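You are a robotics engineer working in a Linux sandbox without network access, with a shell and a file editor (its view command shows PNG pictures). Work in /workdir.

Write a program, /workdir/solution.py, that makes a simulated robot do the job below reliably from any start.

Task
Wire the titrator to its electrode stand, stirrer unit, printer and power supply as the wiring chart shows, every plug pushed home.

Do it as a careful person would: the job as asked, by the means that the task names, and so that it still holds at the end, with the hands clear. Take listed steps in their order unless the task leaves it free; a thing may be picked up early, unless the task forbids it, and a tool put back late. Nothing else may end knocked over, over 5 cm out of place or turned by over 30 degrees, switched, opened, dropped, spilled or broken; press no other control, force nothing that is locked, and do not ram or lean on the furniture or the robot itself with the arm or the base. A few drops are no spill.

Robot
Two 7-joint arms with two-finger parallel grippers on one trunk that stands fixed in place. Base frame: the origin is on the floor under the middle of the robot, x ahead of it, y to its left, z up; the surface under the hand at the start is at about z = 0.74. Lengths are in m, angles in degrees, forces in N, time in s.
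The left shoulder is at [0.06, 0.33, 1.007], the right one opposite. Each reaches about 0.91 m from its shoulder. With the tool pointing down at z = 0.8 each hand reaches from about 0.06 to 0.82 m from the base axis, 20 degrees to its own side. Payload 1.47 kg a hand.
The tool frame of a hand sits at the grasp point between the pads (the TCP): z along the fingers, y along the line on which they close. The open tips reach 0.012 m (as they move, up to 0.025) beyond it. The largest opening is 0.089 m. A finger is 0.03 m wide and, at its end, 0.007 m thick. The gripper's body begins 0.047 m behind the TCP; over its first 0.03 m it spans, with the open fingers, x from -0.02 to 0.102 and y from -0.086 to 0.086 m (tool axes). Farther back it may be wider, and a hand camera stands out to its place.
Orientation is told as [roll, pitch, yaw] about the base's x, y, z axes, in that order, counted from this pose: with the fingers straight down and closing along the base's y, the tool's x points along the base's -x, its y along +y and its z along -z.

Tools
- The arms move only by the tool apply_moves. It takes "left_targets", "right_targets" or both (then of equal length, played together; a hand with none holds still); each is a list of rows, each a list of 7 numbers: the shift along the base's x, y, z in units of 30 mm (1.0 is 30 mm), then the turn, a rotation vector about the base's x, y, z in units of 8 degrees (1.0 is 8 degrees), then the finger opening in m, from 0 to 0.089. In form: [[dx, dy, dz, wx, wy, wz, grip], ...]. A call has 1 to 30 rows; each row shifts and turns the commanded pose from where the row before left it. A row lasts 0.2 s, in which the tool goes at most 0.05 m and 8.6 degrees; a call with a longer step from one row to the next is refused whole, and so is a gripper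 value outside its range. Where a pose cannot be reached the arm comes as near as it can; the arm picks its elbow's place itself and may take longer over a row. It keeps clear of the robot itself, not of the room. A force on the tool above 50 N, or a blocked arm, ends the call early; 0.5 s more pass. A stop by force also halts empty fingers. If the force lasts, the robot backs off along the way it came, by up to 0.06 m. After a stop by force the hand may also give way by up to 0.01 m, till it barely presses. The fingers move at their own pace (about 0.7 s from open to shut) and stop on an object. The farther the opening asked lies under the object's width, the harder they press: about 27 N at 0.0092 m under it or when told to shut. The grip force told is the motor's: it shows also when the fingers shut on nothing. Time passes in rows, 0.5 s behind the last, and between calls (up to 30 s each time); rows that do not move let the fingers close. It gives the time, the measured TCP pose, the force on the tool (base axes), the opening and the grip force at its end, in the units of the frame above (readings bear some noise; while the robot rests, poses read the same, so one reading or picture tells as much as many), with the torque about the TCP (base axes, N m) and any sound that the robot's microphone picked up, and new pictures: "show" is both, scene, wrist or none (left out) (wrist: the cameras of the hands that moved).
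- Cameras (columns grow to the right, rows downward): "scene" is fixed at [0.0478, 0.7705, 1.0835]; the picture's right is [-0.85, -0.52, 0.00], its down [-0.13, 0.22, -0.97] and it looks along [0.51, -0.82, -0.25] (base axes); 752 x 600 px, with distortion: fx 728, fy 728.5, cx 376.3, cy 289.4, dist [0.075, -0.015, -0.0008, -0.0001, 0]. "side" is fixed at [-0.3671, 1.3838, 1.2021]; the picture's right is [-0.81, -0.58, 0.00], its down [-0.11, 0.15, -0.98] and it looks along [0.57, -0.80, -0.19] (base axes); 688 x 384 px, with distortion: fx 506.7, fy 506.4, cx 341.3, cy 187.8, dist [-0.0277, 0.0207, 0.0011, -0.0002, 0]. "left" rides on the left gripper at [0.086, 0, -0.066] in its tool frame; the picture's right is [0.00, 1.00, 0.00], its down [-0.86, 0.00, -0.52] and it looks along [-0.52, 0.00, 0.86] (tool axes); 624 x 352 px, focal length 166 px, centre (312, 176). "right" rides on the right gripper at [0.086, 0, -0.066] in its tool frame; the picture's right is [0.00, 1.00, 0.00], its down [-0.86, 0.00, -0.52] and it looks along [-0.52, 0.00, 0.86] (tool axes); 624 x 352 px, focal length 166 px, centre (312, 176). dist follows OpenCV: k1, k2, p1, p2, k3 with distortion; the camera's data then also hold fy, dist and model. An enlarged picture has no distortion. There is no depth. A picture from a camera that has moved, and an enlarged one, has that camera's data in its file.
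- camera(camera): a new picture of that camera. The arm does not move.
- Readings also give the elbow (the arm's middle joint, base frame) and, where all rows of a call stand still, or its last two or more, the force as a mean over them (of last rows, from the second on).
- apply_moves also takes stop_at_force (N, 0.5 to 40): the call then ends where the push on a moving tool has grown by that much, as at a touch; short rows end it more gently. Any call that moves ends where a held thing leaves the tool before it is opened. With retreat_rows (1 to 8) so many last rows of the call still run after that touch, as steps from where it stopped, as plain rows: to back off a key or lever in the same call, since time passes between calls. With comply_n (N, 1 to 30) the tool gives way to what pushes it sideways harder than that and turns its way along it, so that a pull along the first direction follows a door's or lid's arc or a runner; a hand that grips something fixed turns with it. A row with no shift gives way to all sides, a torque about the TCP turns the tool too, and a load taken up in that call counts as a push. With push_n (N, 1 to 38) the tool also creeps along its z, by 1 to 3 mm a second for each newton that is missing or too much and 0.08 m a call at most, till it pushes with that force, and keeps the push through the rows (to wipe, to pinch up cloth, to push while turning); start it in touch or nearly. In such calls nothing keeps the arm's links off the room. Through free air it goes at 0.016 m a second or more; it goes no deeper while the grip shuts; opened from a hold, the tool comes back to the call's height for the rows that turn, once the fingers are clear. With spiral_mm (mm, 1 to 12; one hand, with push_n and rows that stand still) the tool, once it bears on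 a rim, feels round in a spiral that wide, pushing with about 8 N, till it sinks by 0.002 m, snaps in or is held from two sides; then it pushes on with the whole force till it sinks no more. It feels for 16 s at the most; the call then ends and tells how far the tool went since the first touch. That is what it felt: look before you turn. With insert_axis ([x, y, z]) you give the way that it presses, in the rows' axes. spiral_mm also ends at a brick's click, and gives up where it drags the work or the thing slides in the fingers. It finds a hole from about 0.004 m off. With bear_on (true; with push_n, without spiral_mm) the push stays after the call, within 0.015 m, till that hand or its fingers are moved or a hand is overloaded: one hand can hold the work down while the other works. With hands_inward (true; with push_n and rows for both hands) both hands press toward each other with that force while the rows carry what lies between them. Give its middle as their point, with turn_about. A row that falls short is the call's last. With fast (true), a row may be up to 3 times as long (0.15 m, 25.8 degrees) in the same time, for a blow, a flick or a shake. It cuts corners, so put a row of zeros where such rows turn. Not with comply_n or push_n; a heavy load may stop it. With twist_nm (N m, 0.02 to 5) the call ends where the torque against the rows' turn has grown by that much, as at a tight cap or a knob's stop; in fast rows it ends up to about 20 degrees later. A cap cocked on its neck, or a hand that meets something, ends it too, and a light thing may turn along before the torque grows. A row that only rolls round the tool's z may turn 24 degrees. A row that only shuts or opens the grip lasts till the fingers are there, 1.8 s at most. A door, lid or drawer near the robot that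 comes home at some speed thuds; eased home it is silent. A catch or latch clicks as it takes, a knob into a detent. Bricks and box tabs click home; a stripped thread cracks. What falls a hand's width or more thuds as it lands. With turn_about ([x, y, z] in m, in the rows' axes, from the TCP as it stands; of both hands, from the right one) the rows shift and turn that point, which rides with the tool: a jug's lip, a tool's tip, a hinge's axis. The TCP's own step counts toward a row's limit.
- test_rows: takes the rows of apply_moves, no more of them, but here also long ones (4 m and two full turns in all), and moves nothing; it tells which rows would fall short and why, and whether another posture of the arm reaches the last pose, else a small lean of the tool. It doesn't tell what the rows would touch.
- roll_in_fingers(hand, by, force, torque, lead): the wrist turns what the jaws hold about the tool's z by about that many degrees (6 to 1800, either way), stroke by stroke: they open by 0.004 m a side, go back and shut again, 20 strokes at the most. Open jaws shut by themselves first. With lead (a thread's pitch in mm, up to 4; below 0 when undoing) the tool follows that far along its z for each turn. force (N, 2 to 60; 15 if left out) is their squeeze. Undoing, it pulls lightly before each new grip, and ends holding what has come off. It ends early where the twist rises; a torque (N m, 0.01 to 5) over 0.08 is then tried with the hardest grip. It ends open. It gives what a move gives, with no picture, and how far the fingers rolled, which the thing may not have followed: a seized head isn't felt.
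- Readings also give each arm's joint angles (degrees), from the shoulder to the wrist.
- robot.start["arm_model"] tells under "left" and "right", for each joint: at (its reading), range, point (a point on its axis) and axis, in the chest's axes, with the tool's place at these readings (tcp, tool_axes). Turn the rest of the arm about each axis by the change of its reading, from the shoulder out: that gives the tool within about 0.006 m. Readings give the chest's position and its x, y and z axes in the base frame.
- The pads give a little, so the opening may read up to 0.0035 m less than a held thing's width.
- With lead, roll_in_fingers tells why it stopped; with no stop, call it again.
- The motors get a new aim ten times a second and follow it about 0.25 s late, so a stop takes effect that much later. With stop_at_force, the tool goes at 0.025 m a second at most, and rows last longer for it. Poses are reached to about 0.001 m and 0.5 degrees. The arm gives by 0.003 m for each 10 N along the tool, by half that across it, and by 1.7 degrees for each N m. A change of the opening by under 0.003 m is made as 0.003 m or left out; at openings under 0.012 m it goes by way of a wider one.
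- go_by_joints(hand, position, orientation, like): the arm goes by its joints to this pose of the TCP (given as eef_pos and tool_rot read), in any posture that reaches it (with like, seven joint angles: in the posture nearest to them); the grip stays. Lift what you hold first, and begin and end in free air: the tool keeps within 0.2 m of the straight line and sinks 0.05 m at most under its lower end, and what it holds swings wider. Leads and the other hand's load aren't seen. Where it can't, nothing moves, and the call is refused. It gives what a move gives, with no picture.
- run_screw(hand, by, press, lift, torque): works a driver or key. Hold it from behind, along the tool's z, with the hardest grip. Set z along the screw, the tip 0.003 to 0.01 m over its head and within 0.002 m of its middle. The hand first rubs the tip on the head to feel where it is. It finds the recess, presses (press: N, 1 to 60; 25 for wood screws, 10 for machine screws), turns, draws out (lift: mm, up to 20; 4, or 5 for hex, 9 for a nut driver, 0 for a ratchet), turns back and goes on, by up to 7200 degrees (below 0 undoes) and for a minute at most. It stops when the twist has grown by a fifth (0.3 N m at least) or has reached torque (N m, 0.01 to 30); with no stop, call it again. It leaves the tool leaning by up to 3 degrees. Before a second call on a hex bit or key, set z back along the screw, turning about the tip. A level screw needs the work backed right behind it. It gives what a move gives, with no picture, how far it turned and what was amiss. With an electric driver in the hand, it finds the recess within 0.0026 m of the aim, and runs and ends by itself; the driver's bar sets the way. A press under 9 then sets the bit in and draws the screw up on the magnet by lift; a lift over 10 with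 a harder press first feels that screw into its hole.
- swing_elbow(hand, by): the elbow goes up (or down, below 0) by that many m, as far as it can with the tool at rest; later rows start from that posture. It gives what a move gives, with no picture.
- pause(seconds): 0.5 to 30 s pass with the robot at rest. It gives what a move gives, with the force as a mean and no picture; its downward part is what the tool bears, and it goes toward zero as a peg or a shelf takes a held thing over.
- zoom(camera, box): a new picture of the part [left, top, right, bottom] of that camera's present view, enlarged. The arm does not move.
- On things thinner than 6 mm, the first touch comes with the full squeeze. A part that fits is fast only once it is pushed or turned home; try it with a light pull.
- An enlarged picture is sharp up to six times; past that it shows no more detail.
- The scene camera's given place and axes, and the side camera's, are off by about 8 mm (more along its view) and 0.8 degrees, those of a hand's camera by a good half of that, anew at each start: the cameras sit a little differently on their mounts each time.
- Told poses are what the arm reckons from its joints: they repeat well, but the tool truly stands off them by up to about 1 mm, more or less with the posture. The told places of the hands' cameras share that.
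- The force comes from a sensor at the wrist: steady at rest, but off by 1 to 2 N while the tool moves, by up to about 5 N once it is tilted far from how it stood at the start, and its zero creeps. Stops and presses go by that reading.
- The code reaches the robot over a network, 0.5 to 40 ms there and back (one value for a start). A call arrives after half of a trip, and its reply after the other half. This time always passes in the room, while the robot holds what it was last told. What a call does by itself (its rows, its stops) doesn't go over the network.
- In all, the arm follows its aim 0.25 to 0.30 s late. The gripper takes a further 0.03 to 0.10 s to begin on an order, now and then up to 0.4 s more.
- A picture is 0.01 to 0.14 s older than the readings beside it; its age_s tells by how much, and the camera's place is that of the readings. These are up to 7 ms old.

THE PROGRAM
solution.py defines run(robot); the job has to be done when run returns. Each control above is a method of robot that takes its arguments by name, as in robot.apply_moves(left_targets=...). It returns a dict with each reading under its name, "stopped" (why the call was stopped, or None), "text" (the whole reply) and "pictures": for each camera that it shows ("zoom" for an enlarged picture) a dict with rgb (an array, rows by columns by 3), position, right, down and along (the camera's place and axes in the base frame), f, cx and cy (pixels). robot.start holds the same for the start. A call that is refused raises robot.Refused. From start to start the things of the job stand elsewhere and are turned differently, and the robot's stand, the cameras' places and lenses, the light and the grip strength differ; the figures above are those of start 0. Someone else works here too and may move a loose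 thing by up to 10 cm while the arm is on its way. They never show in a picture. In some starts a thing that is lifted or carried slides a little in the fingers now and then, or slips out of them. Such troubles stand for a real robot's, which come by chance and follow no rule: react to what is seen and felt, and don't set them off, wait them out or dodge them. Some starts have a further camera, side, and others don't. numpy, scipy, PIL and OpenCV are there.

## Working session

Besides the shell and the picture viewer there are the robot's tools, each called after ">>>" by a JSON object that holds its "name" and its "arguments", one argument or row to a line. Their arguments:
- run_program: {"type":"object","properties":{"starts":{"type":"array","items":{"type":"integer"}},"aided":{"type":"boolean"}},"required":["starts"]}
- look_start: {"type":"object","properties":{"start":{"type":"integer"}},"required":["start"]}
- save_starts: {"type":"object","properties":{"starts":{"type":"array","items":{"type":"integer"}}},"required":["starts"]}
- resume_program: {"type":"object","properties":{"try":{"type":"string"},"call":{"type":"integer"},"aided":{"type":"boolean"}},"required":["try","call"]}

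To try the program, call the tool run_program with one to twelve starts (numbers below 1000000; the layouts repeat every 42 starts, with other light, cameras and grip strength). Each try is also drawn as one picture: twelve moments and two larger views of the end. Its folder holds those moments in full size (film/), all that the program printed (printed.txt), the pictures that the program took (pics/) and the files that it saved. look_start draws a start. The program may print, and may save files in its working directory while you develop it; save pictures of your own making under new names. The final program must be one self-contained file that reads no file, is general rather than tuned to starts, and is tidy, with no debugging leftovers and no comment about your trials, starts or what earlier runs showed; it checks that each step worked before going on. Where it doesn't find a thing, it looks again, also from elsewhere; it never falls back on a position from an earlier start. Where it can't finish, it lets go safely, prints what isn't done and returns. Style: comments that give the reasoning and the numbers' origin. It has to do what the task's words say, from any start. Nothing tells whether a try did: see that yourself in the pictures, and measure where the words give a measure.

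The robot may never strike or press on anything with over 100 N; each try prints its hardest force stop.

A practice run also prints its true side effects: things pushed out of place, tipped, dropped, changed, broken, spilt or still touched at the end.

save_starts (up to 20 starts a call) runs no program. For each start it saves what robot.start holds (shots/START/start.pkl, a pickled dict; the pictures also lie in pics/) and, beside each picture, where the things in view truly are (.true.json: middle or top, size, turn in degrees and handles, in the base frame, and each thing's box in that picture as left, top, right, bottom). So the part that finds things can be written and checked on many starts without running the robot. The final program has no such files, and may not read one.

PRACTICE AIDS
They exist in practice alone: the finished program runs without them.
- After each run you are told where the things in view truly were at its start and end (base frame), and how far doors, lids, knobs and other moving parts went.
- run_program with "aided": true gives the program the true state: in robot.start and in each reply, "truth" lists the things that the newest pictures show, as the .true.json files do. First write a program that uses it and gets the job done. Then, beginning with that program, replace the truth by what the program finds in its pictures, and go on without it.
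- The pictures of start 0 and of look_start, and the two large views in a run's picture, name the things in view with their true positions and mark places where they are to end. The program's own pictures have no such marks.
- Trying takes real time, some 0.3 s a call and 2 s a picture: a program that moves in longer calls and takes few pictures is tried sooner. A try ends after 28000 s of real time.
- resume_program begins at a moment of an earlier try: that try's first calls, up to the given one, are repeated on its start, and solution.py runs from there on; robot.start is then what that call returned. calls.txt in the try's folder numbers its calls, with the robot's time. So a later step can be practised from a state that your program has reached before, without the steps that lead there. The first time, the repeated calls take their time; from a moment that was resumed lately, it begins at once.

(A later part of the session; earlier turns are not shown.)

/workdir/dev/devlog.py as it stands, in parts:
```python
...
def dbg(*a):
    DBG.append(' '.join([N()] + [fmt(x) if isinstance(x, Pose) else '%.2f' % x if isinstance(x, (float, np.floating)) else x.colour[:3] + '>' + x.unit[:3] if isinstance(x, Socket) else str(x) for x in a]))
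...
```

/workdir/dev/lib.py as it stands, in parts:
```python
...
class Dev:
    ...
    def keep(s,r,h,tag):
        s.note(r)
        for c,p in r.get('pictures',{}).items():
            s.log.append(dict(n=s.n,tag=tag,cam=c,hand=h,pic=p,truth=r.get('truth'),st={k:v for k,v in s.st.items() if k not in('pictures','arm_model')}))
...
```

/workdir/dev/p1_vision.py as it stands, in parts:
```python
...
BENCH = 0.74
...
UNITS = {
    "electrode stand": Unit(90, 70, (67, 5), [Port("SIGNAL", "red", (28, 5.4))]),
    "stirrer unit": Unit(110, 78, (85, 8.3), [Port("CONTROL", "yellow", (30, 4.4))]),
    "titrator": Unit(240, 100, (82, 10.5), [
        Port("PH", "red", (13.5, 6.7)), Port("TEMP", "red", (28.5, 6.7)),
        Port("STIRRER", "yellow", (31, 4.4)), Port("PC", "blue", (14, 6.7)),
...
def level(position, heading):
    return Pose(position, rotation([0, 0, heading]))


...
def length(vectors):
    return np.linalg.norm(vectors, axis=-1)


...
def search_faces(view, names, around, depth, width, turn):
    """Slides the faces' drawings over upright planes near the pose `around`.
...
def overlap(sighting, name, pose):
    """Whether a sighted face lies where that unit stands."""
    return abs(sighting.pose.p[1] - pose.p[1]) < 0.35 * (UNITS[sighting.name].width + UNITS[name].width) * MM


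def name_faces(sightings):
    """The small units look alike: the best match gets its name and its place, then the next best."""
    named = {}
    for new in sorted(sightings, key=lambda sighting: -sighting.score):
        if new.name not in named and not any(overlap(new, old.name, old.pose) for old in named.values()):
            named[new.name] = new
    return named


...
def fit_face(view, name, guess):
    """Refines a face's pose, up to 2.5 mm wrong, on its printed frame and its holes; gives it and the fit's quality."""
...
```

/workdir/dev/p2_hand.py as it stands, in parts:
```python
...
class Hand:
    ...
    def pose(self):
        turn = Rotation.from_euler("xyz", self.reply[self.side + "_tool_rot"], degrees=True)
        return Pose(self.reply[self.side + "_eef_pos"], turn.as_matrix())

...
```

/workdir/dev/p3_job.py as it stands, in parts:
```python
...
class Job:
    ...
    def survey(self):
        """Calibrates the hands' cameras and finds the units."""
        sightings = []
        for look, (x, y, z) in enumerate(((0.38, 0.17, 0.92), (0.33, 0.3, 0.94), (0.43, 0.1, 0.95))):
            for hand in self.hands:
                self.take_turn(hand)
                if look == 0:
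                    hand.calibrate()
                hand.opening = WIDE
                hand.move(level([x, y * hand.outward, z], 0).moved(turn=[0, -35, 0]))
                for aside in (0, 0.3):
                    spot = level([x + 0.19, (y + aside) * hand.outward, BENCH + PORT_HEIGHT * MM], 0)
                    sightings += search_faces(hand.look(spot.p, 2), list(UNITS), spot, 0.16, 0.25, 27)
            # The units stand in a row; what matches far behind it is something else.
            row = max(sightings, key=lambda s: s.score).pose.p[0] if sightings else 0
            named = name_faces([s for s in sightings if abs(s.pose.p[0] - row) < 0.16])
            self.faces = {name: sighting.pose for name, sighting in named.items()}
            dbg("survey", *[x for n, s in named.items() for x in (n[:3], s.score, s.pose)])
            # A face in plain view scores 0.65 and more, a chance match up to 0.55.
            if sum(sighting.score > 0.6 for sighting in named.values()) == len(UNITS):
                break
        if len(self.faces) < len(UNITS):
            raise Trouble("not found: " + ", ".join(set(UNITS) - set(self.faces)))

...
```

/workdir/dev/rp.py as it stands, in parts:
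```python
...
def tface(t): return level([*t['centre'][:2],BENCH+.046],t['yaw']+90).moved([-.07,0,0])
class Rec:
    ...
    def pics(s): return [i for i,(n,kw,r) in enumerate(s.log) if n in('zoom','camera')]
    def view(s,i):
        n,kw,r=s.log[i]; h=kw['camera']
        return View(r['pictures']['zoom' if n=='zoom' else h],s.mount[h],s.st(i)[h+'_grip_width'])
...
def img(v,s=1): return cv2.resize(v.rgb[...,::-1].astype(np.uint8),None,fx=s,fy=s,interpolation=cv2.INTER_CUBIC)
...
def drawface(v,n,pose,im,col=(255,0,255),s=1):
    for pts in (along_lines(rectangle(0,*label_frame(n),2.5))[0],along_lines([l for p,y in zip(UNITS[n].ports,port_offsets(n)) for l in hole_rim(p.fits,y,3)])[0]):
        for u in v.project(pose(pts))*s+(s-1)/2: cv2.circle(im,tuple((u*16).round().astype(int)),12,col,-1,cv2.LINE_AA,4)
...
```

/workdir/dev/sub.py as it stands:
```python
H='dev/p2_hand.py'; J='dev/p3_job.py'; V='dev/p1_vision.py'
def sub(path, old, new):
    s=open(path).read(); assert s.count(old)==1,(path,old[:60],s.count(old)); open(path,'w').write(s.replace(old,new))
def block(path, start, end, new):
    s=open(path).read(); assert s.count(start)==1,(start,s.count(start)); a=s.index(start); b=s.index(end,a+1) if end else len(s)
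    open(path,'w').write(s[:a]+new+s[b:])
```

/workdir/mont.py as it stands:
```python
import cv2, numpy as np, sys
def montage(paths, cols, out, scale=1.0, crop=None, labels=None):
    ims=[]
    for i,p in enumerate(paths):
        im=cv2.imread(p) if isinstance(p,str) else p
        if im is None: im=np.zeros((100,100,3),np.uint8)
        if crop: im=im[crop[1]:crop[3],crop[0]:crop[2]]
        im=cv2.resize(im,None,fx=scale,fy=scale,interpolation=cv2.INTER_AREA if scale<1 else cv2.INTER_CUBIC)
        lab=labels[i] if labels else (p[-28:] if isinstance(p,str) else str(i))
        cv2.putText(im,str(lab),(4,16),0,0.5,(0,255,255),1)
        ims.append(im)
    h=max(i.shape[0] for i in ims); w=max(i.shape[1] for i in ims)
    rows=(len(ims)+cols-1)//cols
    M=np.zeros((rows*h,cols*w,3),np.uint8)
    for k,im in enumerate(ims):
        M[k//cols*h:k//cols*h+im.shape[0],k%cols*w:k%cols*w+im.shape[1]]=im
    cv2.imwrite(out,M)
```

```bash
cd /workdir && cat dev/rp.py && cat dev/ev.py && grep -h "survey" runs/017*/dbg.txt runs/018*/dbg.txt runs/021*/dbg.txt runs/022*/dbg.txt | cut -c1-330; df -h . | tail -1
```

```text
"""offline access to a recorded run"""
import sys,glob,pickle,time; sys.path.insert(0,'dev'); sys.path.insert(0,'.')
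import p1_vision as V; V.dbg=lambda *a:None
from p1_vision import *
from mont import montage
np.set_printoptions(precision=2,suppress=True,linewidth=220)
def fmt(p): return '%s %s' % (p.p * 1e3, Rotation.from_matrix(p.R).as_rotvec(degrees=True))
def tface(t): return level([*t['centre'][:2],BENCH+.046],t['yaw']+90).moved([-.07,0,0])
class Rec:
    def __init__(s,run):
        if not run.startswith('runs/'): run='runs/'+run
        s.run=run; s.log=pickle.load(open(run+'/calls.pkl','rb')); s.mount={}
        for h in('left','right'):
            s.mount[h]=CAMERA
            idx=[i for i,(n,kw,r) in enumerate(s.log) if n=='zoom' and kw['camera']==h][:2]
            if idx: s.mount[h]=calibrate([s.view(i) for i in idx])[0]
    def st(s,i):
        while not(isinstance(s.log[i][2],dict) and 'left_grip_width' in s.log[i][2]): i-=1
        return s.log[i][2]
    def pics(s): return [i for i,(n,kw,r) in enumerate(s.log) if n in('zoom','camera')]
    def view(s,i):
        n,kw,r=s.log[i]; h=kw['camera']
        return View(r['pictures']['zoom' if n=='zoom' else h],s.mount[h],s.st(i)[h+'_grip_width'])
    def truth(s,i,name): return [t for t in s.log[i][2].get('truth') or [] if t['name']==name]
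def img(v,s=1): return cv2.resize(v.rgb[...,::-1].astype(np.uint8),None,fx=s,fy=s,interpolation=cv2.INTER_CUBIC)
def draw(v,c,pose,im,col=(0,255,0),s=1):
    for cloud in PARTS[c]:
        h=cv2.convexHull((v.project(pose(cloud))*s+(s-1)/2).astype(np.float32))
        cv2.polylines(im,[(h*16).round().astype(np.int32)],True,col,1,cv2.LINE_AA,4)
def drawface(v,n,pose,im,col=(255,0,255),s=1):
    for pts in (along_lines(rectangle(0,*label_frame(n),2.5))[0],along_lines([l for p,y in zip(UNITS[n].ports,port_offsets(n)) for l in hole_rim(p.fits,y,3)])[0]):
        for u in v.project(pose(pts))*s+(s-1)/2: cv2.circle(im,tuple((u*16).round().astype(int)),12,col,-1,cv2.LINE_AA,4)
if __name__=='__main__':
    R=Rec(sys.argv[1]); idx=eval(sys.argv[2]) if len(sys.argv)>2 else R.pics(); sc=float(sys.argv[3]) if len(sys.argv)>3 else 1
    idx=[i for i in idx if i in R.pics()]
    montage([img(R.view(i)) for i in idx],int(3/sc),'v/m1.png',sc,labels=idx)
"""summary of a batch: python3 dev/ev.py 011"""
import sys,glob,re,pickle,numpy as np
TOT={'red':54,'yellow':53,'blue':49,'black':50}
PORT={'red':('electrode stand',0),'yellow':('stirrer unit',2),'blue':('printer',4),'black':('power supply',5)}
for run in sorted(glob.glob('runs/%s_start*'%sys.argv[1]),key=lambda r:int(r.split('start')[1])):
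    try: T=open(run+'/dbg.txt').read()
    except OSError: print(run,'no dbg'); continue
    log=pickle.load(open(run+'/calls.pkl','rb')); res={}
    for n,kw,r in log:
        tr=r.get('truth') if isinstance(r,dict) else None
        if not tr: continue
        for c,(u,k) in PORT.items():
            for name,off in((u,0),('titrator',(2.5-k)*36.7)):
                U=[t for t in tr if t['name']==name]; P=[t for t in tr if t['name']==c+' plug']
                if U and P:
                    a=np.radians(U[0]['yaw']+90); R=np.array([[np.cos(a),np.sin(a)],[-np.sin(a),np.cos(a)]])
                    d=min((R@(np.array(p['centre'][:2])-U[0]['centre'][:2])*1e3+[70+TOT[c]/2-(TOT[c]-42),-off] for p in P),key=np.linalg.norm)
                    if np.linalg.norm(d)<30: res[c,name]=d[0]
    print(run[5:],'connects',T.count('CONNECT'),T.strip().split('\n')[-1],'home',' '.join('%.0f'%v for v in res.values()),'|',open(run+'/printed.txt').read().strip().replace('\n',' / ')[-400:])
    ent=re.findall(r'\[(\d+)\] entry \[(.*?)\] (\d+) direct (\d+)',T)
    e=['%s:%s(%s/%s)'%(i,x.replace('.','').replace(' ',','),a,b) for i,x,a,b in ent if int(b)>10]
    if e: print('    entries',' '.join(e))
    for l in T.split('\n'):
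        if 'TROUBLE' in l or 'pushed False' in l: print('   ',l[:110])
[21] survey sti 0.89 [602.0 153.1 786.0|0.0 0.0 0.0] tit 0.87 [599.0 -54.4 786.0|0.0 0.0 0.0] pri 0.85 [598.6 -252.6 786.0|0.0 0.0 3.0] pow 0.79 [603.1 -371.0 786.0|0.0 0.0 -3.0] ele 0.72 [596.8 281.2 786.0|0.0 0.0 9.0]
[21] survey tit 0.87 [660.7 -5.1 786.0|0.0 0.0 -3.0] pri 0.85 [671.1 -211.4 786.0|0.0 0.0 -6.0] sti 0.84 [667.1 192.1 786.0|0.0 0.0 6.0] pow 0.80 [659.6 -327.0 786.0|0.0 0.0 -21.0] ele 0.68 [647.0 325.6 786.0|0.0 0.0 0.0]
[21] survey sti 0.85 [524.0 305.6 786.0|0.0 0.0 0.0] pri 0.84 [515.9 -94.6 786.0|0.0 0.0 3.0] tit 0.81 [521.0 100.6 786.0|0.0 0.0 0.0] pow 0.79 [489.9 -229.9 786.0|0.0 0.0 3.0] ele 0.71 [497.0 435.6 786.0|0.0 0.0 -3.0]
[21] survey sti 0.87 [566.0 258.1 786.0|0.0 0.0 0.0] tit 0.86 [563.0 59.4 786.0|0.0 0.0 0.0] pri 0.81 [543.0 -138.9 786.0|0.0 0.0 -6.0] pow 0.79 [573.7 -280.6 786.0|0.0 0.0 3.0] ele 0.73 [549.2 387.0 786.0|0.0 0.0 -3.0]
[21] survey tit 0.88 [541.4 43.8 786.0|0.0 0.0 6.0] sti 0.84 [534.3 251.0 786.0|0.0 0.0 3.0] pri 0.82 [560.0 -149.4 786.0|0.0 0.0 0.0] pow 0.76 [572.0 -280.6 786.0|0.0 0.0 0.0] ele 0.71 [545.6 374.7 786.0|0.0 0.0 -3.0]
[21] survey sti 0.90 [657.2 133.1 786.0|0.0 0.0 3.0] tit 0.85 [662.0 -54.4 786.0|0.0 0.0 0.0] pri 0.84 [643.8 -256.5 786.0|0.0 0.0 3.0] pow 0.84 [635.0 -371.9 786.0|0.0 0.0 0.0] ele 0.70 [667.3 279.6 786.0|0.0 0.0 3.0]
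[21] survey tit 0.85 [590.0 -98.1 786.0|0.0 0.0 0.0] sti 0.85 [620.0 101.9 786.0|0.0 0.0 0.0] pri 0.82 [610.7 -298.1 786.0|0.0 0.0 -6.0] pow 0.81 [603.0 -431.0 786.0|0.0 0.0 -3.0] ele 0.68 [595.7 226.6 786.0|0.0 0.0 3.0]
[21] survey sti 0.86 [662.0 214.4 786.0|0.0 0.0 0.0] tit 0.86 [654.7 3.6 786.0|0.0 0.0 3.0] pri 0.82 [644.0 -196.9 786.0|0.0 0.0 0.0] pow 0.80 [639.9 -332.7 786.0|0.0 0.0 -18.0] ele 0.73 [638.1 334.0 786.0|0.0 0.0 3.0]
[21] survey tit 0.85 [664.4 4.2 786.0|0.0 0.0 -3.0] pri 0.84 [674.0 -205.6 786.0|0.0 0.0 0.0] sti 0.84 [671.0 205.6 786.0|0.0 0.0 0.0] pow 0.81 [658.0 -328.9 786.0|0.0 0.0 -9.0] ele 0.70 [646.6 326.0 786.0|0.0 0.0 -6.0]
[21] survey sti 0.87 [559.8 296.9 786.0|0.0 0.0 9.0] pri 0.86 [538.9 -91.9 786.0|0.0 0.0 -6.0] tit 0.86 [567.5 105.7 786.0|0.0 0.0 -3.0] pow 0.79 [554.0 -231.9 786.0|0.0 0.0 0.0] ele 0.74 [557.9 431.2 786.0|0.0 0.0 3.0]
[21] survey sti 0.85 [544.1 299.9 786.0|0.0 0.0 6.0] pri 0.85 [531.5 -106.3 786.0|0.0 0.0 3.0] tit 0.82 [575.0 99.4 786.0|0.0 0.0 0.0] pow 0.78 [544.1 -223.1 786.0|0.0 0.0 -3.0] ele 0.71 [536.8 433.8 786.0|0.0 0.0 3.0]
[21] survey tit 0.87 [550.2 -46.0 786.0|0.0 0.0 -6.0] sti 0.86 [560.0 151.9 786.0|0.0 0.0 0.0] pri 0.84 [567.3 -252.7 786.0|0.0 0.0 -3.0] pow 0.80 [537.3 -369.2 786.0|0.0 0.0 -9.0] ele 0.73 [537.2 284.6 786.0|0.0 0.0 -3.0]
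[21] survey sti 0.86 [570.2 155.6 786.0|0.0 0.0 -3.0] pri 0.85 [545.8 -248.2 786.0|0.0 0.0 -3.0] tit 0.85 [551.0 -53.1 786.0|0.0 0.0 0.0] pow 0.79 [549.1 -370.6 786.0|0.0 0.0 -3.0] ele 0.73 [550.7 269.7 786.0|0.0 0.0 3.0]
[26] survey tit 0.86 [489.3 48.9 786.0|0.0 0.0 -3.0] sti 0.84 [479.7 247.3 786.0|0.0 0.0 3.0] pri 0.80 [495.2 -158.3 786.0|0.0 0.0 3.0] pow 0.79 [512.9 -274.2 786.0|0.0 0.0 -9.0] ele 0.73 [512.9 373.8 786.0|0.0 0.0 3.0]
[21] survey tit 0.86 [671.0 -1.9 786.0|0.0 0.0 0.0] pri 0.84 [660.3 -197.5 786.0|0.0 0.0 -3.0] sti 0.83 [665.8 204.4 786.0|0.0 0.0 -3.0] pow 0.79 [668.0 -329.4 786.0|0.0 0.0 0.0] ele 0.66 [674.0 329.4 786.0|0.0 0.0 0.0]
[21] survey tit 0.88 [562.6 -45.5 786.0|0.0 0.0 -3.0] sti 0.85 [547.8 153.2 786.0|0.0 0.0 3.0] pri 0.83 [575.0 -254.4 786.0|0.0 0.0 0.0] pow 0.80 [575.0 -380.6 786.0|0.0 0.0 0.0] ele 0.70 [536.0 279.4 786.0|0.0 0.0 0.0]
[21] survey sti 0.85 [511.6 115.3 786.0|0.0 0.0 -9.0] tit 0.83 [515.0 -98.1 786.0|0.0 0.0 0.0] pri 0.82 [510.5 -304.8 786.0|0.0 0.0 -3.0] pow 0.77 [500.7 -433.2 786.0|0.0 0.0 -3.0] ele 0.67 [523.0 229.4 786.0|0.0 0.0 -3.0]
[21] survey tit 0.84 [508.7 -42.7 786.0|0.0 0.0 -3.0] sti 0.84 [489.1 169.4 786.0|0.0 0.0 -3.0] pri 0.82 [514.7 -248.6 786.0|0.0 0.0 -6.0] pow 0.78 [513.8 -371.7 786.0|0.0 0.0 -6.0] ele 0.75 [506.2 284.6 786.0|0.0 0.0 12.0]
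[21] survey tit 0.88 [506.0 50.6 786.0|0.0 0.0 0.0] sti 0.86 [521.0 254.4 786.0|0.0 0.0 0.0] pow 0.79 [512.9 -279.6 786.0|0.0 0.0 3.0] pri 0.78 [479.4 -144.1 786.0|0.0 0.0 3.0] ele 0.72 [515.9 372.7 786.0|0.0 0.0 3.0]
[21] survey sti 0.81 [469.5 254.3 786.0|0.0 0.0 -3.0] pri 0.78 [458.9 -153.9 786.0|0.0 0.0 3.0] pow 0.78 [473.0 -279.4 786.0|0.0 0.0 0.0] tit 0.77 [456.6 58.3 786.0|0.0 0.0 3.0] ele 0.69 [470.8 379.9 786.0|0.0 0.0 -3.0]
[21] survey sti 0.86 [614.0 190.6 786.0|0.0 0.0 0.0] pri 0.85 [623.0 -205.6 786.0|0.0 0.0 0.0] tit 0.84 [625.0 -1.2 786.0|0.0 0.0 -3.0] pow 0.81 [579.1 -335.3 786.0|0.0 0.0 -9.0] ele 0.73 [599.6 338.4 786.0|0.0 0.0 -6.0]
[21] survey sti 0.88 [551.0 170.6 786.0|0.0 0.0 0.0] tit 0.86 [547.7 -43.5 786.0|0.0 0.0 -3.0] pri 0.84 [563.9 -246.7 786.0|0.0 0.0 -3.0] pow 0.79 [551.0 -374.4 786.0|0.0 0.0 0.0] ele 0.71 [551.3 287.3 786.0|0.0 0.0 15.0]
[21] survey tit 0.87 [655.1 -1.6 786.0|0.0 0.0 -3.0] sti 0.85 [651.9 195.1 786.0|0.0 0.0 9.0] pri 0.84 [665.0 -204.4 786.0|0.0 0.0 0.0] pow 0.79 [660.0 -335.7 786.0|0.0 0.0 3.0] ele 0.72 [665.0 328.1 786.0|0.0 0.0 0.0]
[21] survey tit 0.88 [566.0 36.9 786.0|0.0 0.0 0.0] pri 0.85 [569.0 -155.6 786.0|0.0 0.0 0.0] sti 0.85 [531.3 238.7 786.0|0.0 0.0 3.0] pow 0.81 [530.0 -276.9 786.0|0.0 0.0 0.0] ele 0.76 [542.8 375.3 786.0|0.0 0.0 3.0]
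[21] survey tit 0.68 [510.6 51.1 786.0|0.0 0.0 -3.0] ele 0.67 [518.0 373.1 786.0|0.0 0.0 0.0] pow 0.65 [512.9 -279.6 786.0|0.0 0.0 3.0] pri 0.62 [482.0 -144.4 786.0|0.0 0.0 0.0] sti 0.51 [521.0 254.4 786.0|0.0 0.0 0.0]
[31] survey pow 0.71 [510.9 -281.1 786.0|0.0 0.0 3.0] tit 0.68 [510.6 51.1 786.0|0.0 0.0 -3.0] ele 0.67 [518.0 373.1 786.0|0.0 0.0 0.0] pri 0.65 [480.0 -146.9 786.0|0.0 0.0 0.0] sti 0.52 [522.0 255.6 786.0|0.0 0.0 0.0]
[41] survey ele 0.81 [680.0 -91.5 786.0|0.0 0.0 -3.0] pow 0.73 [819.0 -15.5 786.0|0.0 0.0 6.0] sti 0.61 [814.2 141.7 786.0|0.0 0.0 -6.0] pri 0.55 [522.8 248.0 786.0|0.0 0.0 -3.0]
[21] survey pri 0.78 [559.9 -150.1 786.0|0.0 0.0 -3.0] tit 0.70 [541.4 43.8 786.0|0.0 0.0 6.0] ele 0.69 [545.5 373.4 786.0|0.0 0.0 -3.0] pow 0.66 [570.0 -280.4 786.0|0.0 0.0 3.0] sti 0.55 [533.0 250.6 786.0|0.0 0.0 0.0]
[31] survey pri 0.78 [559.9 -150.1 786.0|0.0 0.0 -3.0] sti 0.72 [541.1 21.1 786.0|0.0 0.0 -15.0] ele 0.71 [545.9 375.6 786.0|0.0 0.0 -3.0] pow 0.66 [570.0 -280.4 786.0|0.0 0.0 3.0]
[41] survey pri 0.78 [559.9 -150.1 786.0|0.0 0.0 -3.0] tit 0.75 [541.5 43.2 786.0|0.0 0.0 6.0] ele 0.71 [545.9 375.6 786.0|0.0 0.0 -3.0] pow 0.66 [570.0 -280.4 786.0|0.0 0.0 3.0] sti 0.56 [534.0 251.9 786.0|0.0 0.0 0.0]
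/dev/vda        252G  8.0G   74G  10% /
```

```bash
cd /workdir && cat > dev/t42.py <<'EOF'
"""survey sightings with fit_face quality"""
import sys,re; sys.path.insert(0,'dev')
from rp import *
POSES=((0.38, 0.17, 0.92), (0.33, 0.3, 0.94), (0.43, 0.1, 0.95))
for run in sys.argv[1:]:
    R=Rec(run); T=open(R.run+'/dbg.txt').read()
    last=max(map(int,re.findall(r'\[(\d+)\] survey',T)))
    tr={}
    for i in range(last+1):
        r=R.log[i][2]
        for t in (r.get('truth') or []) if isinstance(r,dict) else []:
            if t['name'] in UNITS: tr[t['name']]=tface(t)
    ims=[];lab=[];out=[]
    for i in [i for i in R.pics() if i<=last]:
        v=R.view(i)
        if abs(v.hand.R[2,0])<.3: continue
        x,y=v.hand.p[:2]; k=int(R.log[i-1][0]=='zoom')
        spot=level([x+.19,y+np.sign(y)*.3*k,BENCH+.046],0)
        S=search_faces(v,list(UNITS),spot,.16,.25,27)
        im=img(v)
        for n in UNITS:
            ss=sorted([s for s in S if s.name==n],key=lambda s:-s.score); keep=[]
            for s in ss:
                if all(abs(s.pose.p[1]-o.pose.p[1])>.04 for o in keep): keep.append(s)
            for s in keep[:2]:
                p,q=fit_face(v,n,s.pose); d=length((s.pose.p-tr[n].p)[:2])*1e3 if n in tr else -1
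                out.append((i,n[:3],s.score,q,d,s.pose.p))
                if s.score>.6: drawface(v,n,s.pose,im,(0,255,0) if 0<=d<30 else (0,0,255))
        ims.append(im); lab.append(i)
    print(run)
    for i,n,s,q,d,p in out:
        if s>.58 or 0<=d<30: print('  ',i,n,'%.2f q %.2f d %.0f'%(s,q,d),(p[:2]*1e3).round(), 'FALSE' if d>=30 else '')
    montage(ims,3,'v/m1.png',1,labels=lab)
EOF
rm -f v/m1.png; python3 dev/t42.py 022_start18 021_start31
```

```text
022_start18
   10 ele 0.70 q 1.00 d 4 [546. 374.] 
   10 ele 0.61 q 0.63 d 127 [533. 249.] FALSE
   10 sti 0.58 q 0.35 d 340 [522. -88.] FALSE
   10 tit 0.69 q 0.93 d 4 [541.  45.] 
   10 pri 0.61 q 0.28 d 499 [507. 347.] FALSE
   11 ele 0.65 q 0.84 d 6 [548. 376.] 
   11 ele 0.59 q 0.63 d 125 [536. 250.] FALSE
   11 pri 0.59 q 0.32 d 499 [508. 347.] FALSE
   20 sti 0.62 q 0.33 d 227 [543.  25.] FALSE
   20 tit 0.70 q 0.84 d 4 [541.  44.] 
   20 pri 0.78 q 0.39 d 2 [ 560. -150.] 
   20 pri 0.60 q 0.48 d 175 [543.  25.] FALSE
   20 pow 0.65 q 0.61 d 1 [ 569. -279.] 
   20 pow 0.58 q 0.27 d 133 [ 560. -147.] FALSE
   21 sti 0.64 q 0.19 d 430 [ 519. -178.] FALSE
   21 pri 0.60 q 0.14 d 48 [ 519. -178.] FALSE
   21 pow 0.66 q 0.62 d 1 [ 569. -281.] 
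   25 ele 0.72 q 0.91 d 4 [546. 376.] 
   25 ele 0.63 q 0.63 d 124 [537. 251.] FALSE
   25 sti 0.59 q 1.00 d 5 [535. 252.] 
   25 tit 0.61 q 0.86 d 7 [544.  46.] 
   25 pow 0.63 q 0.63 d 532 [535. 251.] FALSE
   25 pow 0.61 q 0.91 d 656 [546. 376.] FALSE
   26 ele 0.71 q 0.88 d 4 [546. 376.] 
   26 pow 0.60 q 0.92 d 656 [546. 376.] FALSE
   30 sti 0.72 q 0.34 d 232 [541.  20.] FALSE
   30 pri 0.70 q 0.40 d 2 [ 558. -152.] 
   30 pri 0.70 q 0.42 d 171 [541.  20.] FALSE
   30 pow 0.66 q 0.38 d 300 [540.  19.] FALSE
   30 pow 0.63 q 0.59 d 2 [ 567. -281.] 
   35 ele 0.72 q 0.00 d 508 [877.  -6.] FALSE
   35 ele 0.71 q 0.00 d 504 [749. -84.] FALSE
   35 tit 0.66 q 0.95 d 5 [542.  44.] 
   35 pri 0.71 q 0.62 d 6 [ 564. -149.] 
   35 pri 0.60 q 0.00 d 348 [873.  -2.] FALSE
   35 pow 0.72 q 0.00 d 252 [ 751. -107.] FALSE
   35 pow 0.71 q 0.00 d 413 [877.  -6.] FALSE
   36 ele 0.71 q 1.00 d 4 [545. 373.] 
   36 ele 0.60 q 0.62 d 126 [536. 249.] FALSE
   36 pow 0.62 q 1.00 d 654 [545. 374.] FALSE
   40 ele 0.58 q 0.59 d 655 [ 573. -278.] FALSE
   40 sti 0.64 q 0.36 d 226 [544.  26.] FALSE
   40 tit 0.74 q 0.72 d 5 [542.  44.] 
   40 pri 0.70 q 0.56 d 4 [ 562. -149.] 
   40 pri 0.67 q 0.40 d 175 [543.  25.] FALSE
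   40 pow 0.63 q 0.59 d 4 [ 572. -280.] 
   41 pri 0.65 q 0.53 d 5 [ 563. -150.] 
   41 pow 0.58 q 0.62 d 4 [ 572. -281.] 
021_start31
   10 ele 0.68 q 0.61 d 5 [517. 372.] 
   10 ele 0.60 q 0.43 d 120 [523. 253.] FALSE
   10 sti 0.51 q 0.90 d 5 [523. 254.] 
   10 tit 0.69 q 0.93 d 7 [510.  51.] 
   10 pri 0.59 q 0.47 d 489 [484. 344.] FALSE
   10 pow 0.61 q 0.00 d 423 [485. 141.] FALSE
   11 ele 0.66 q 0.80 d 5 [517. 372.] 
   11 ele 0.60 q 0.59 d 118 [523. 254.] FALSE
   11 pri 0.60 q 0.41 d 488 [482. 344.] FALSE
   11 pri 0.59 q 0.00 d 749 [878. 490.] FALSE
   20 sti 0.60 q 0.61 d 223 [506.  32.] FALSE
   20 tit 0.60 q 0.89 d 3 [506.  51.] 
   20 pri 0.63 q 0.71 d 3 [ 482. -145.] 
   20 pow 0.64 q 0.99 d 2 [ 512. -279.] 
   21 pow 0.64 q 1.00 d 2 [ 513. -280.] 
   25 ele 0.63 q 0.87 d 5 [517. 372.] 
   25 ele 0.60 q 0.42 d 118 [524. 255.] FALSE
   25 sti 0.58 q 0.51 d 225 [511.  30.] FALSE
   25 sti 0.52 q 0.81 d 6 [524. 255.] 
   25 tit 0.62 q 0.72 d 7 [510.  51.] 
   25 pow 0.59 q 0.42 d 534 [524. 253.] FALSE
   25 pow 0.59 q 0.87 d 653 [517. 372.] FALSE
   26 ele 0.62 q 0.85 d 5 [517. 372.] 
   26 pri 0.61 q 0.00 d 507 [484. 363.] FALSE
   26 pow 0.64 q 0.00 d 598 [493. 318.] FALSE
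   26 pow 0.62 q 0.00 d 652 [488. 371.] FALSE
   30 ele 0.61 q 0.80 d 652 [ 512. -280.] FALSE
   30 pri 0.65 q 0.87 d 3 [ 479. -147.] 
   30 pow 0.69 q 0.80 d 1 [ 510. -281.] 
   35 ele 0.80 q 0.00 d 493 [680. -92.] FALSE
   35 ele 0.79 q 0.00 d 416 [683.  -8.] FALSE
   35 sti 0.60 q 0.00 d 391 [823.  10.] FALSE
   35 tit 0.64 q 0.93 d 6 [508.  53.] 
   35 pri 0.67 q 0.00 d 379 [818.  26.] FALSE
   35 pow 0.74 q 0.00 d 241 [ 680. -109.] FALSE
   35 pow 0.72 q 0.00 d 408 [821. -15.] FALSE
   36 ele 0.64 q 0.63 d 6 [518. 374.] 
   36 ele 0.58 q 0.57 d 121 [524. 252.] FALSE
   36 sti 0.50 q 0.31 d 29 [499. 233.] 
   36 pri 0.61 q 0.45 d 485 [494. 341.] FALSE
   40 ele 0.68 q 0.00 d 348 [680.  68.] FALSE
   40 ele 0.65 q 0.00 d 382 [817. 141.] FALSE
   40 sti 0.61 q 0.11 d 317 [814. 141.] FALSE
   40 sti 0.61 q 0.55 d 221 [508.  34.] FALSE
   40 tit 0.60 q 0.81 d 2 [505.  50.] 
   40 pri 0.59 q 0.12 d 440 [814. 141.] FALSE
   40 pri 0.59 q 0.53 d 179 [506.  33.] FALSE
   40 pow 0.66 q 1.00 d 2 [ 513. -279.] 
   40 pow 0.65 q 0.00 d 518 [814. 140.] FALSE
   41 pri 0.58 q 0.59 d 2 [ 481. -143.] 
   41 pow 0.61 q 0.78 d 2 [ 513. -280.] 
```

View /workdir/v/m1.png

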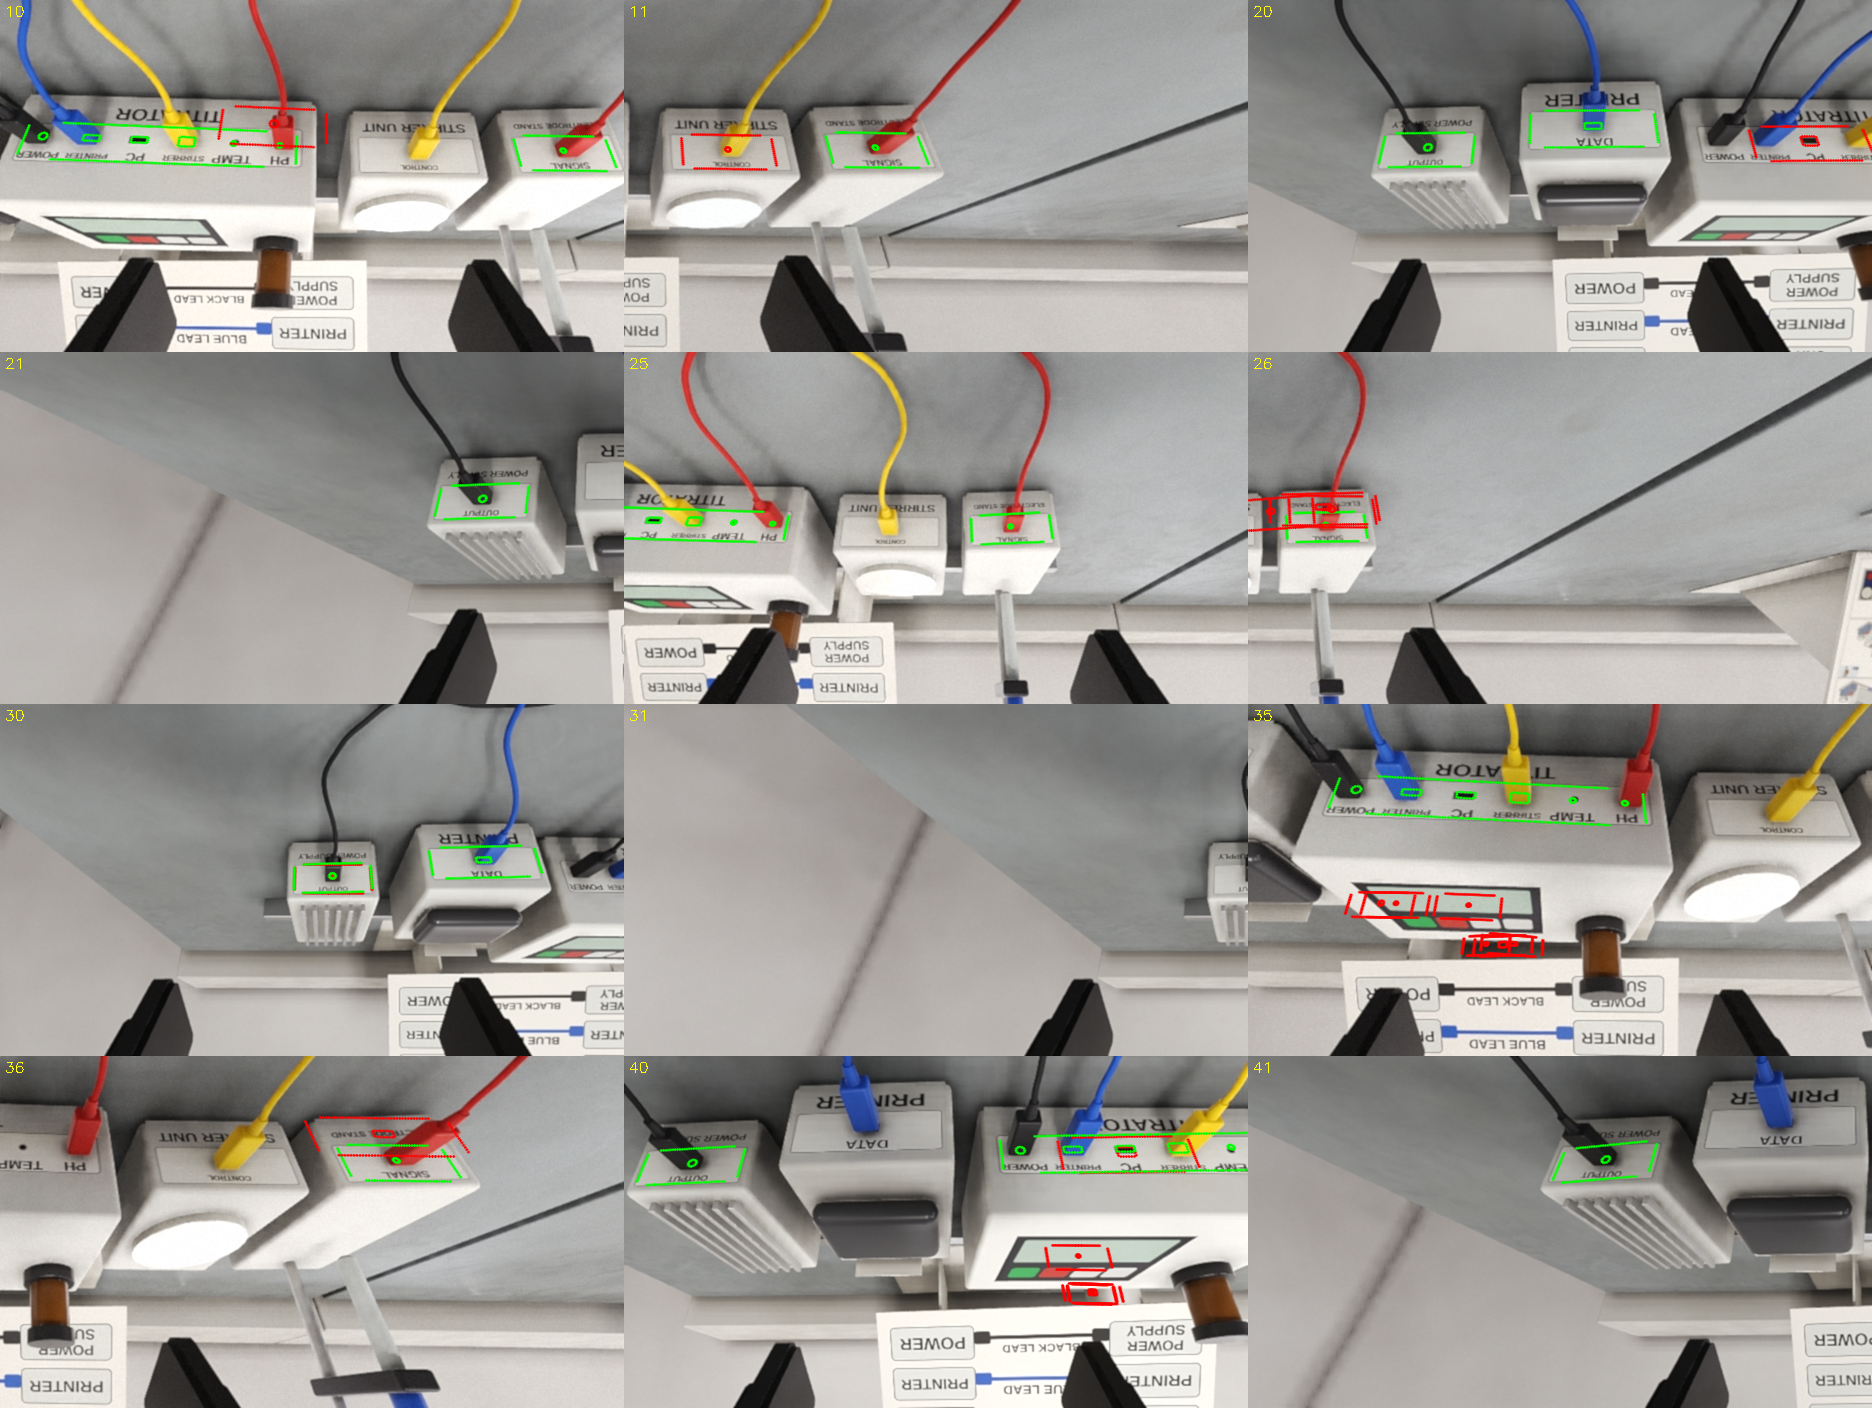

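```bash
cd /workdir && PYTHONPATH=dev python3 - <<'EOF'
from sub import *
sub(J,'''            # The units stand in a row; what matches far behind it is something else.
            row = max(sightings, key=lambda s: s.score).pose.p[0] if sightings else 0
            named = name_faces([s for s in sightings if abs(s.pose.p[0] - row) < 0.16])
''','''            named = name_faces(in_one_row(sightings))
''')
sub(V,'''def name_faces(sightings):''','''def in_one_row(sightings):
    """The titrator, which is not to be mistaken, and what is sighted beside it.

    Parts of its face and its display also match the small units' faces; the display seems 0.17 m farther back.
    """
    best = max((s for s in sightings if s.name == "titrator"), key=lambda s: s.score, default=None)
    if best is None:
        return []
    return [best] + [s for s in sightings
                     if abs(s.pose.p[0] - best.pose.p[0]) < 0.13 and not overlap(s, best.name, best.pose)]


def name_faces(sightings):''')
EOF
cat > dev/t43.py <<'EOF'
"""survey result after each look"""
import sys,re; sys.path.insert(0,'dev')
from rp import *
for run in sys.argv[1:]:
    R=Rec(run); T=open(R.run+'/dbg.txt').read()
    ends=list(map(int,re.findall(r'\[(\d+)\] survey',T))); last=max(ends)
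    tr={}
    for i in range(last+1):
        r=R.log[i][2]
        for t in (r.get('truth') or []) if isinstance(r,dict) else []:
            if t['name'] in UNITS: tr[t['name']]=tface(t)
    S=[]
    for i in [i for i in R.pics() if i<=last]:
        v=R.view(i)
        if abs(v.hand.R[2,0])<.3: continue
        x,y=v.hand.p[:2]; k=int(R.log[i-1][0]=='zoom')
        spot=level([x+.19,y+np.sign(y)*.3*k,BENCH+.046],0)
        S+=search_faces(v,list(UNITS),spot,.16,.25,27)
        if i in ends:
            N=name_faces(in_one_row(S))
            print(run,i,' '.join('%s %.2f d%.0f'%(n[:3],s.score,length((s.pose.p-tr[n].p)[:2])*1e3) for n,s in N.items()))
EOF
python3 dev/t43.py 022_start18 021_start31 018_start34 017_start12; python3 dev/t41.py 018_start30 018_start31 017_start12 018_start25 018_start29
```

```text
022_start18 21 pri 0.78 d2 tit 0.70 d4 ele 0.70 d4 pow 0.66 d1 sti 0.55 d3
022_start18 31 pri 0.78 d2 ele 0.72 d4 tit 0.70 d4 pow 0.66 d1 sti 0.59 d5
022_start18 41 pri 0.78 d2 tit 0.74 d5 ele 0.72 d4 pow 0.66 d1 sti 0.59 d5
021_start31 21 tit 0.69 d7 ele 0.68 d5 pow 0.64 d2 pri 0.63 d3 sti 0.53 d5
021_start31 31 pow 0.69 d1 tit 0.69 d7 ele 0.68 d5 pri 0.65 d3 sti 0.53 d5
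021_start31 41 pow 0.69 d1 tit 0.69 d7 ele 0.68 d5 pri 0.65 d3 sti 0.53 d5
018_start34 21 sti 0.88 d5 tit 0.87 d7 pri 0.84 d3 pow 0.78 d4 ele 0.71 d5
017_start12 21 tit 0.87 d4 pri 0.85 d4 sti 0.84 d10 pow 0.81 d3 ele 0.69 d10
018_start30 28 0.06 [(np.float64(4.6), 'bla')]
018_start30 52 0.05 [(np.float64(4.6), 'bla')]
018_start30 76 0.04 [(np.float64(14.8), 'red')]
018_start31 28 0.05 [(np.float64(1.4), 'red'), (np.float64(13.4), 'bla')]
018_start31 52 0.04 [(np.float64(1.2), 'red'), (np.float64(11.9), 'bla')]
018_start31 76 0.04 [(np.float64(13.9), 'red')]
017_start12 28 0.04 [(np.float64(5.8), 'bla')]
017_start12 52 0.04 [(np.float64(5.8), 'bla')]
017_start12 76 0.04 [(np.float64(16.0), 'red')]
018_start25 28 0.04 [(np.float64(12.4), 'bla'), (np.float64(22.4), 'bla')]
018_start29 28 0.04 [(np.float64(2.8), 'bla'), (np.float64(13.8), 'bla')]
```

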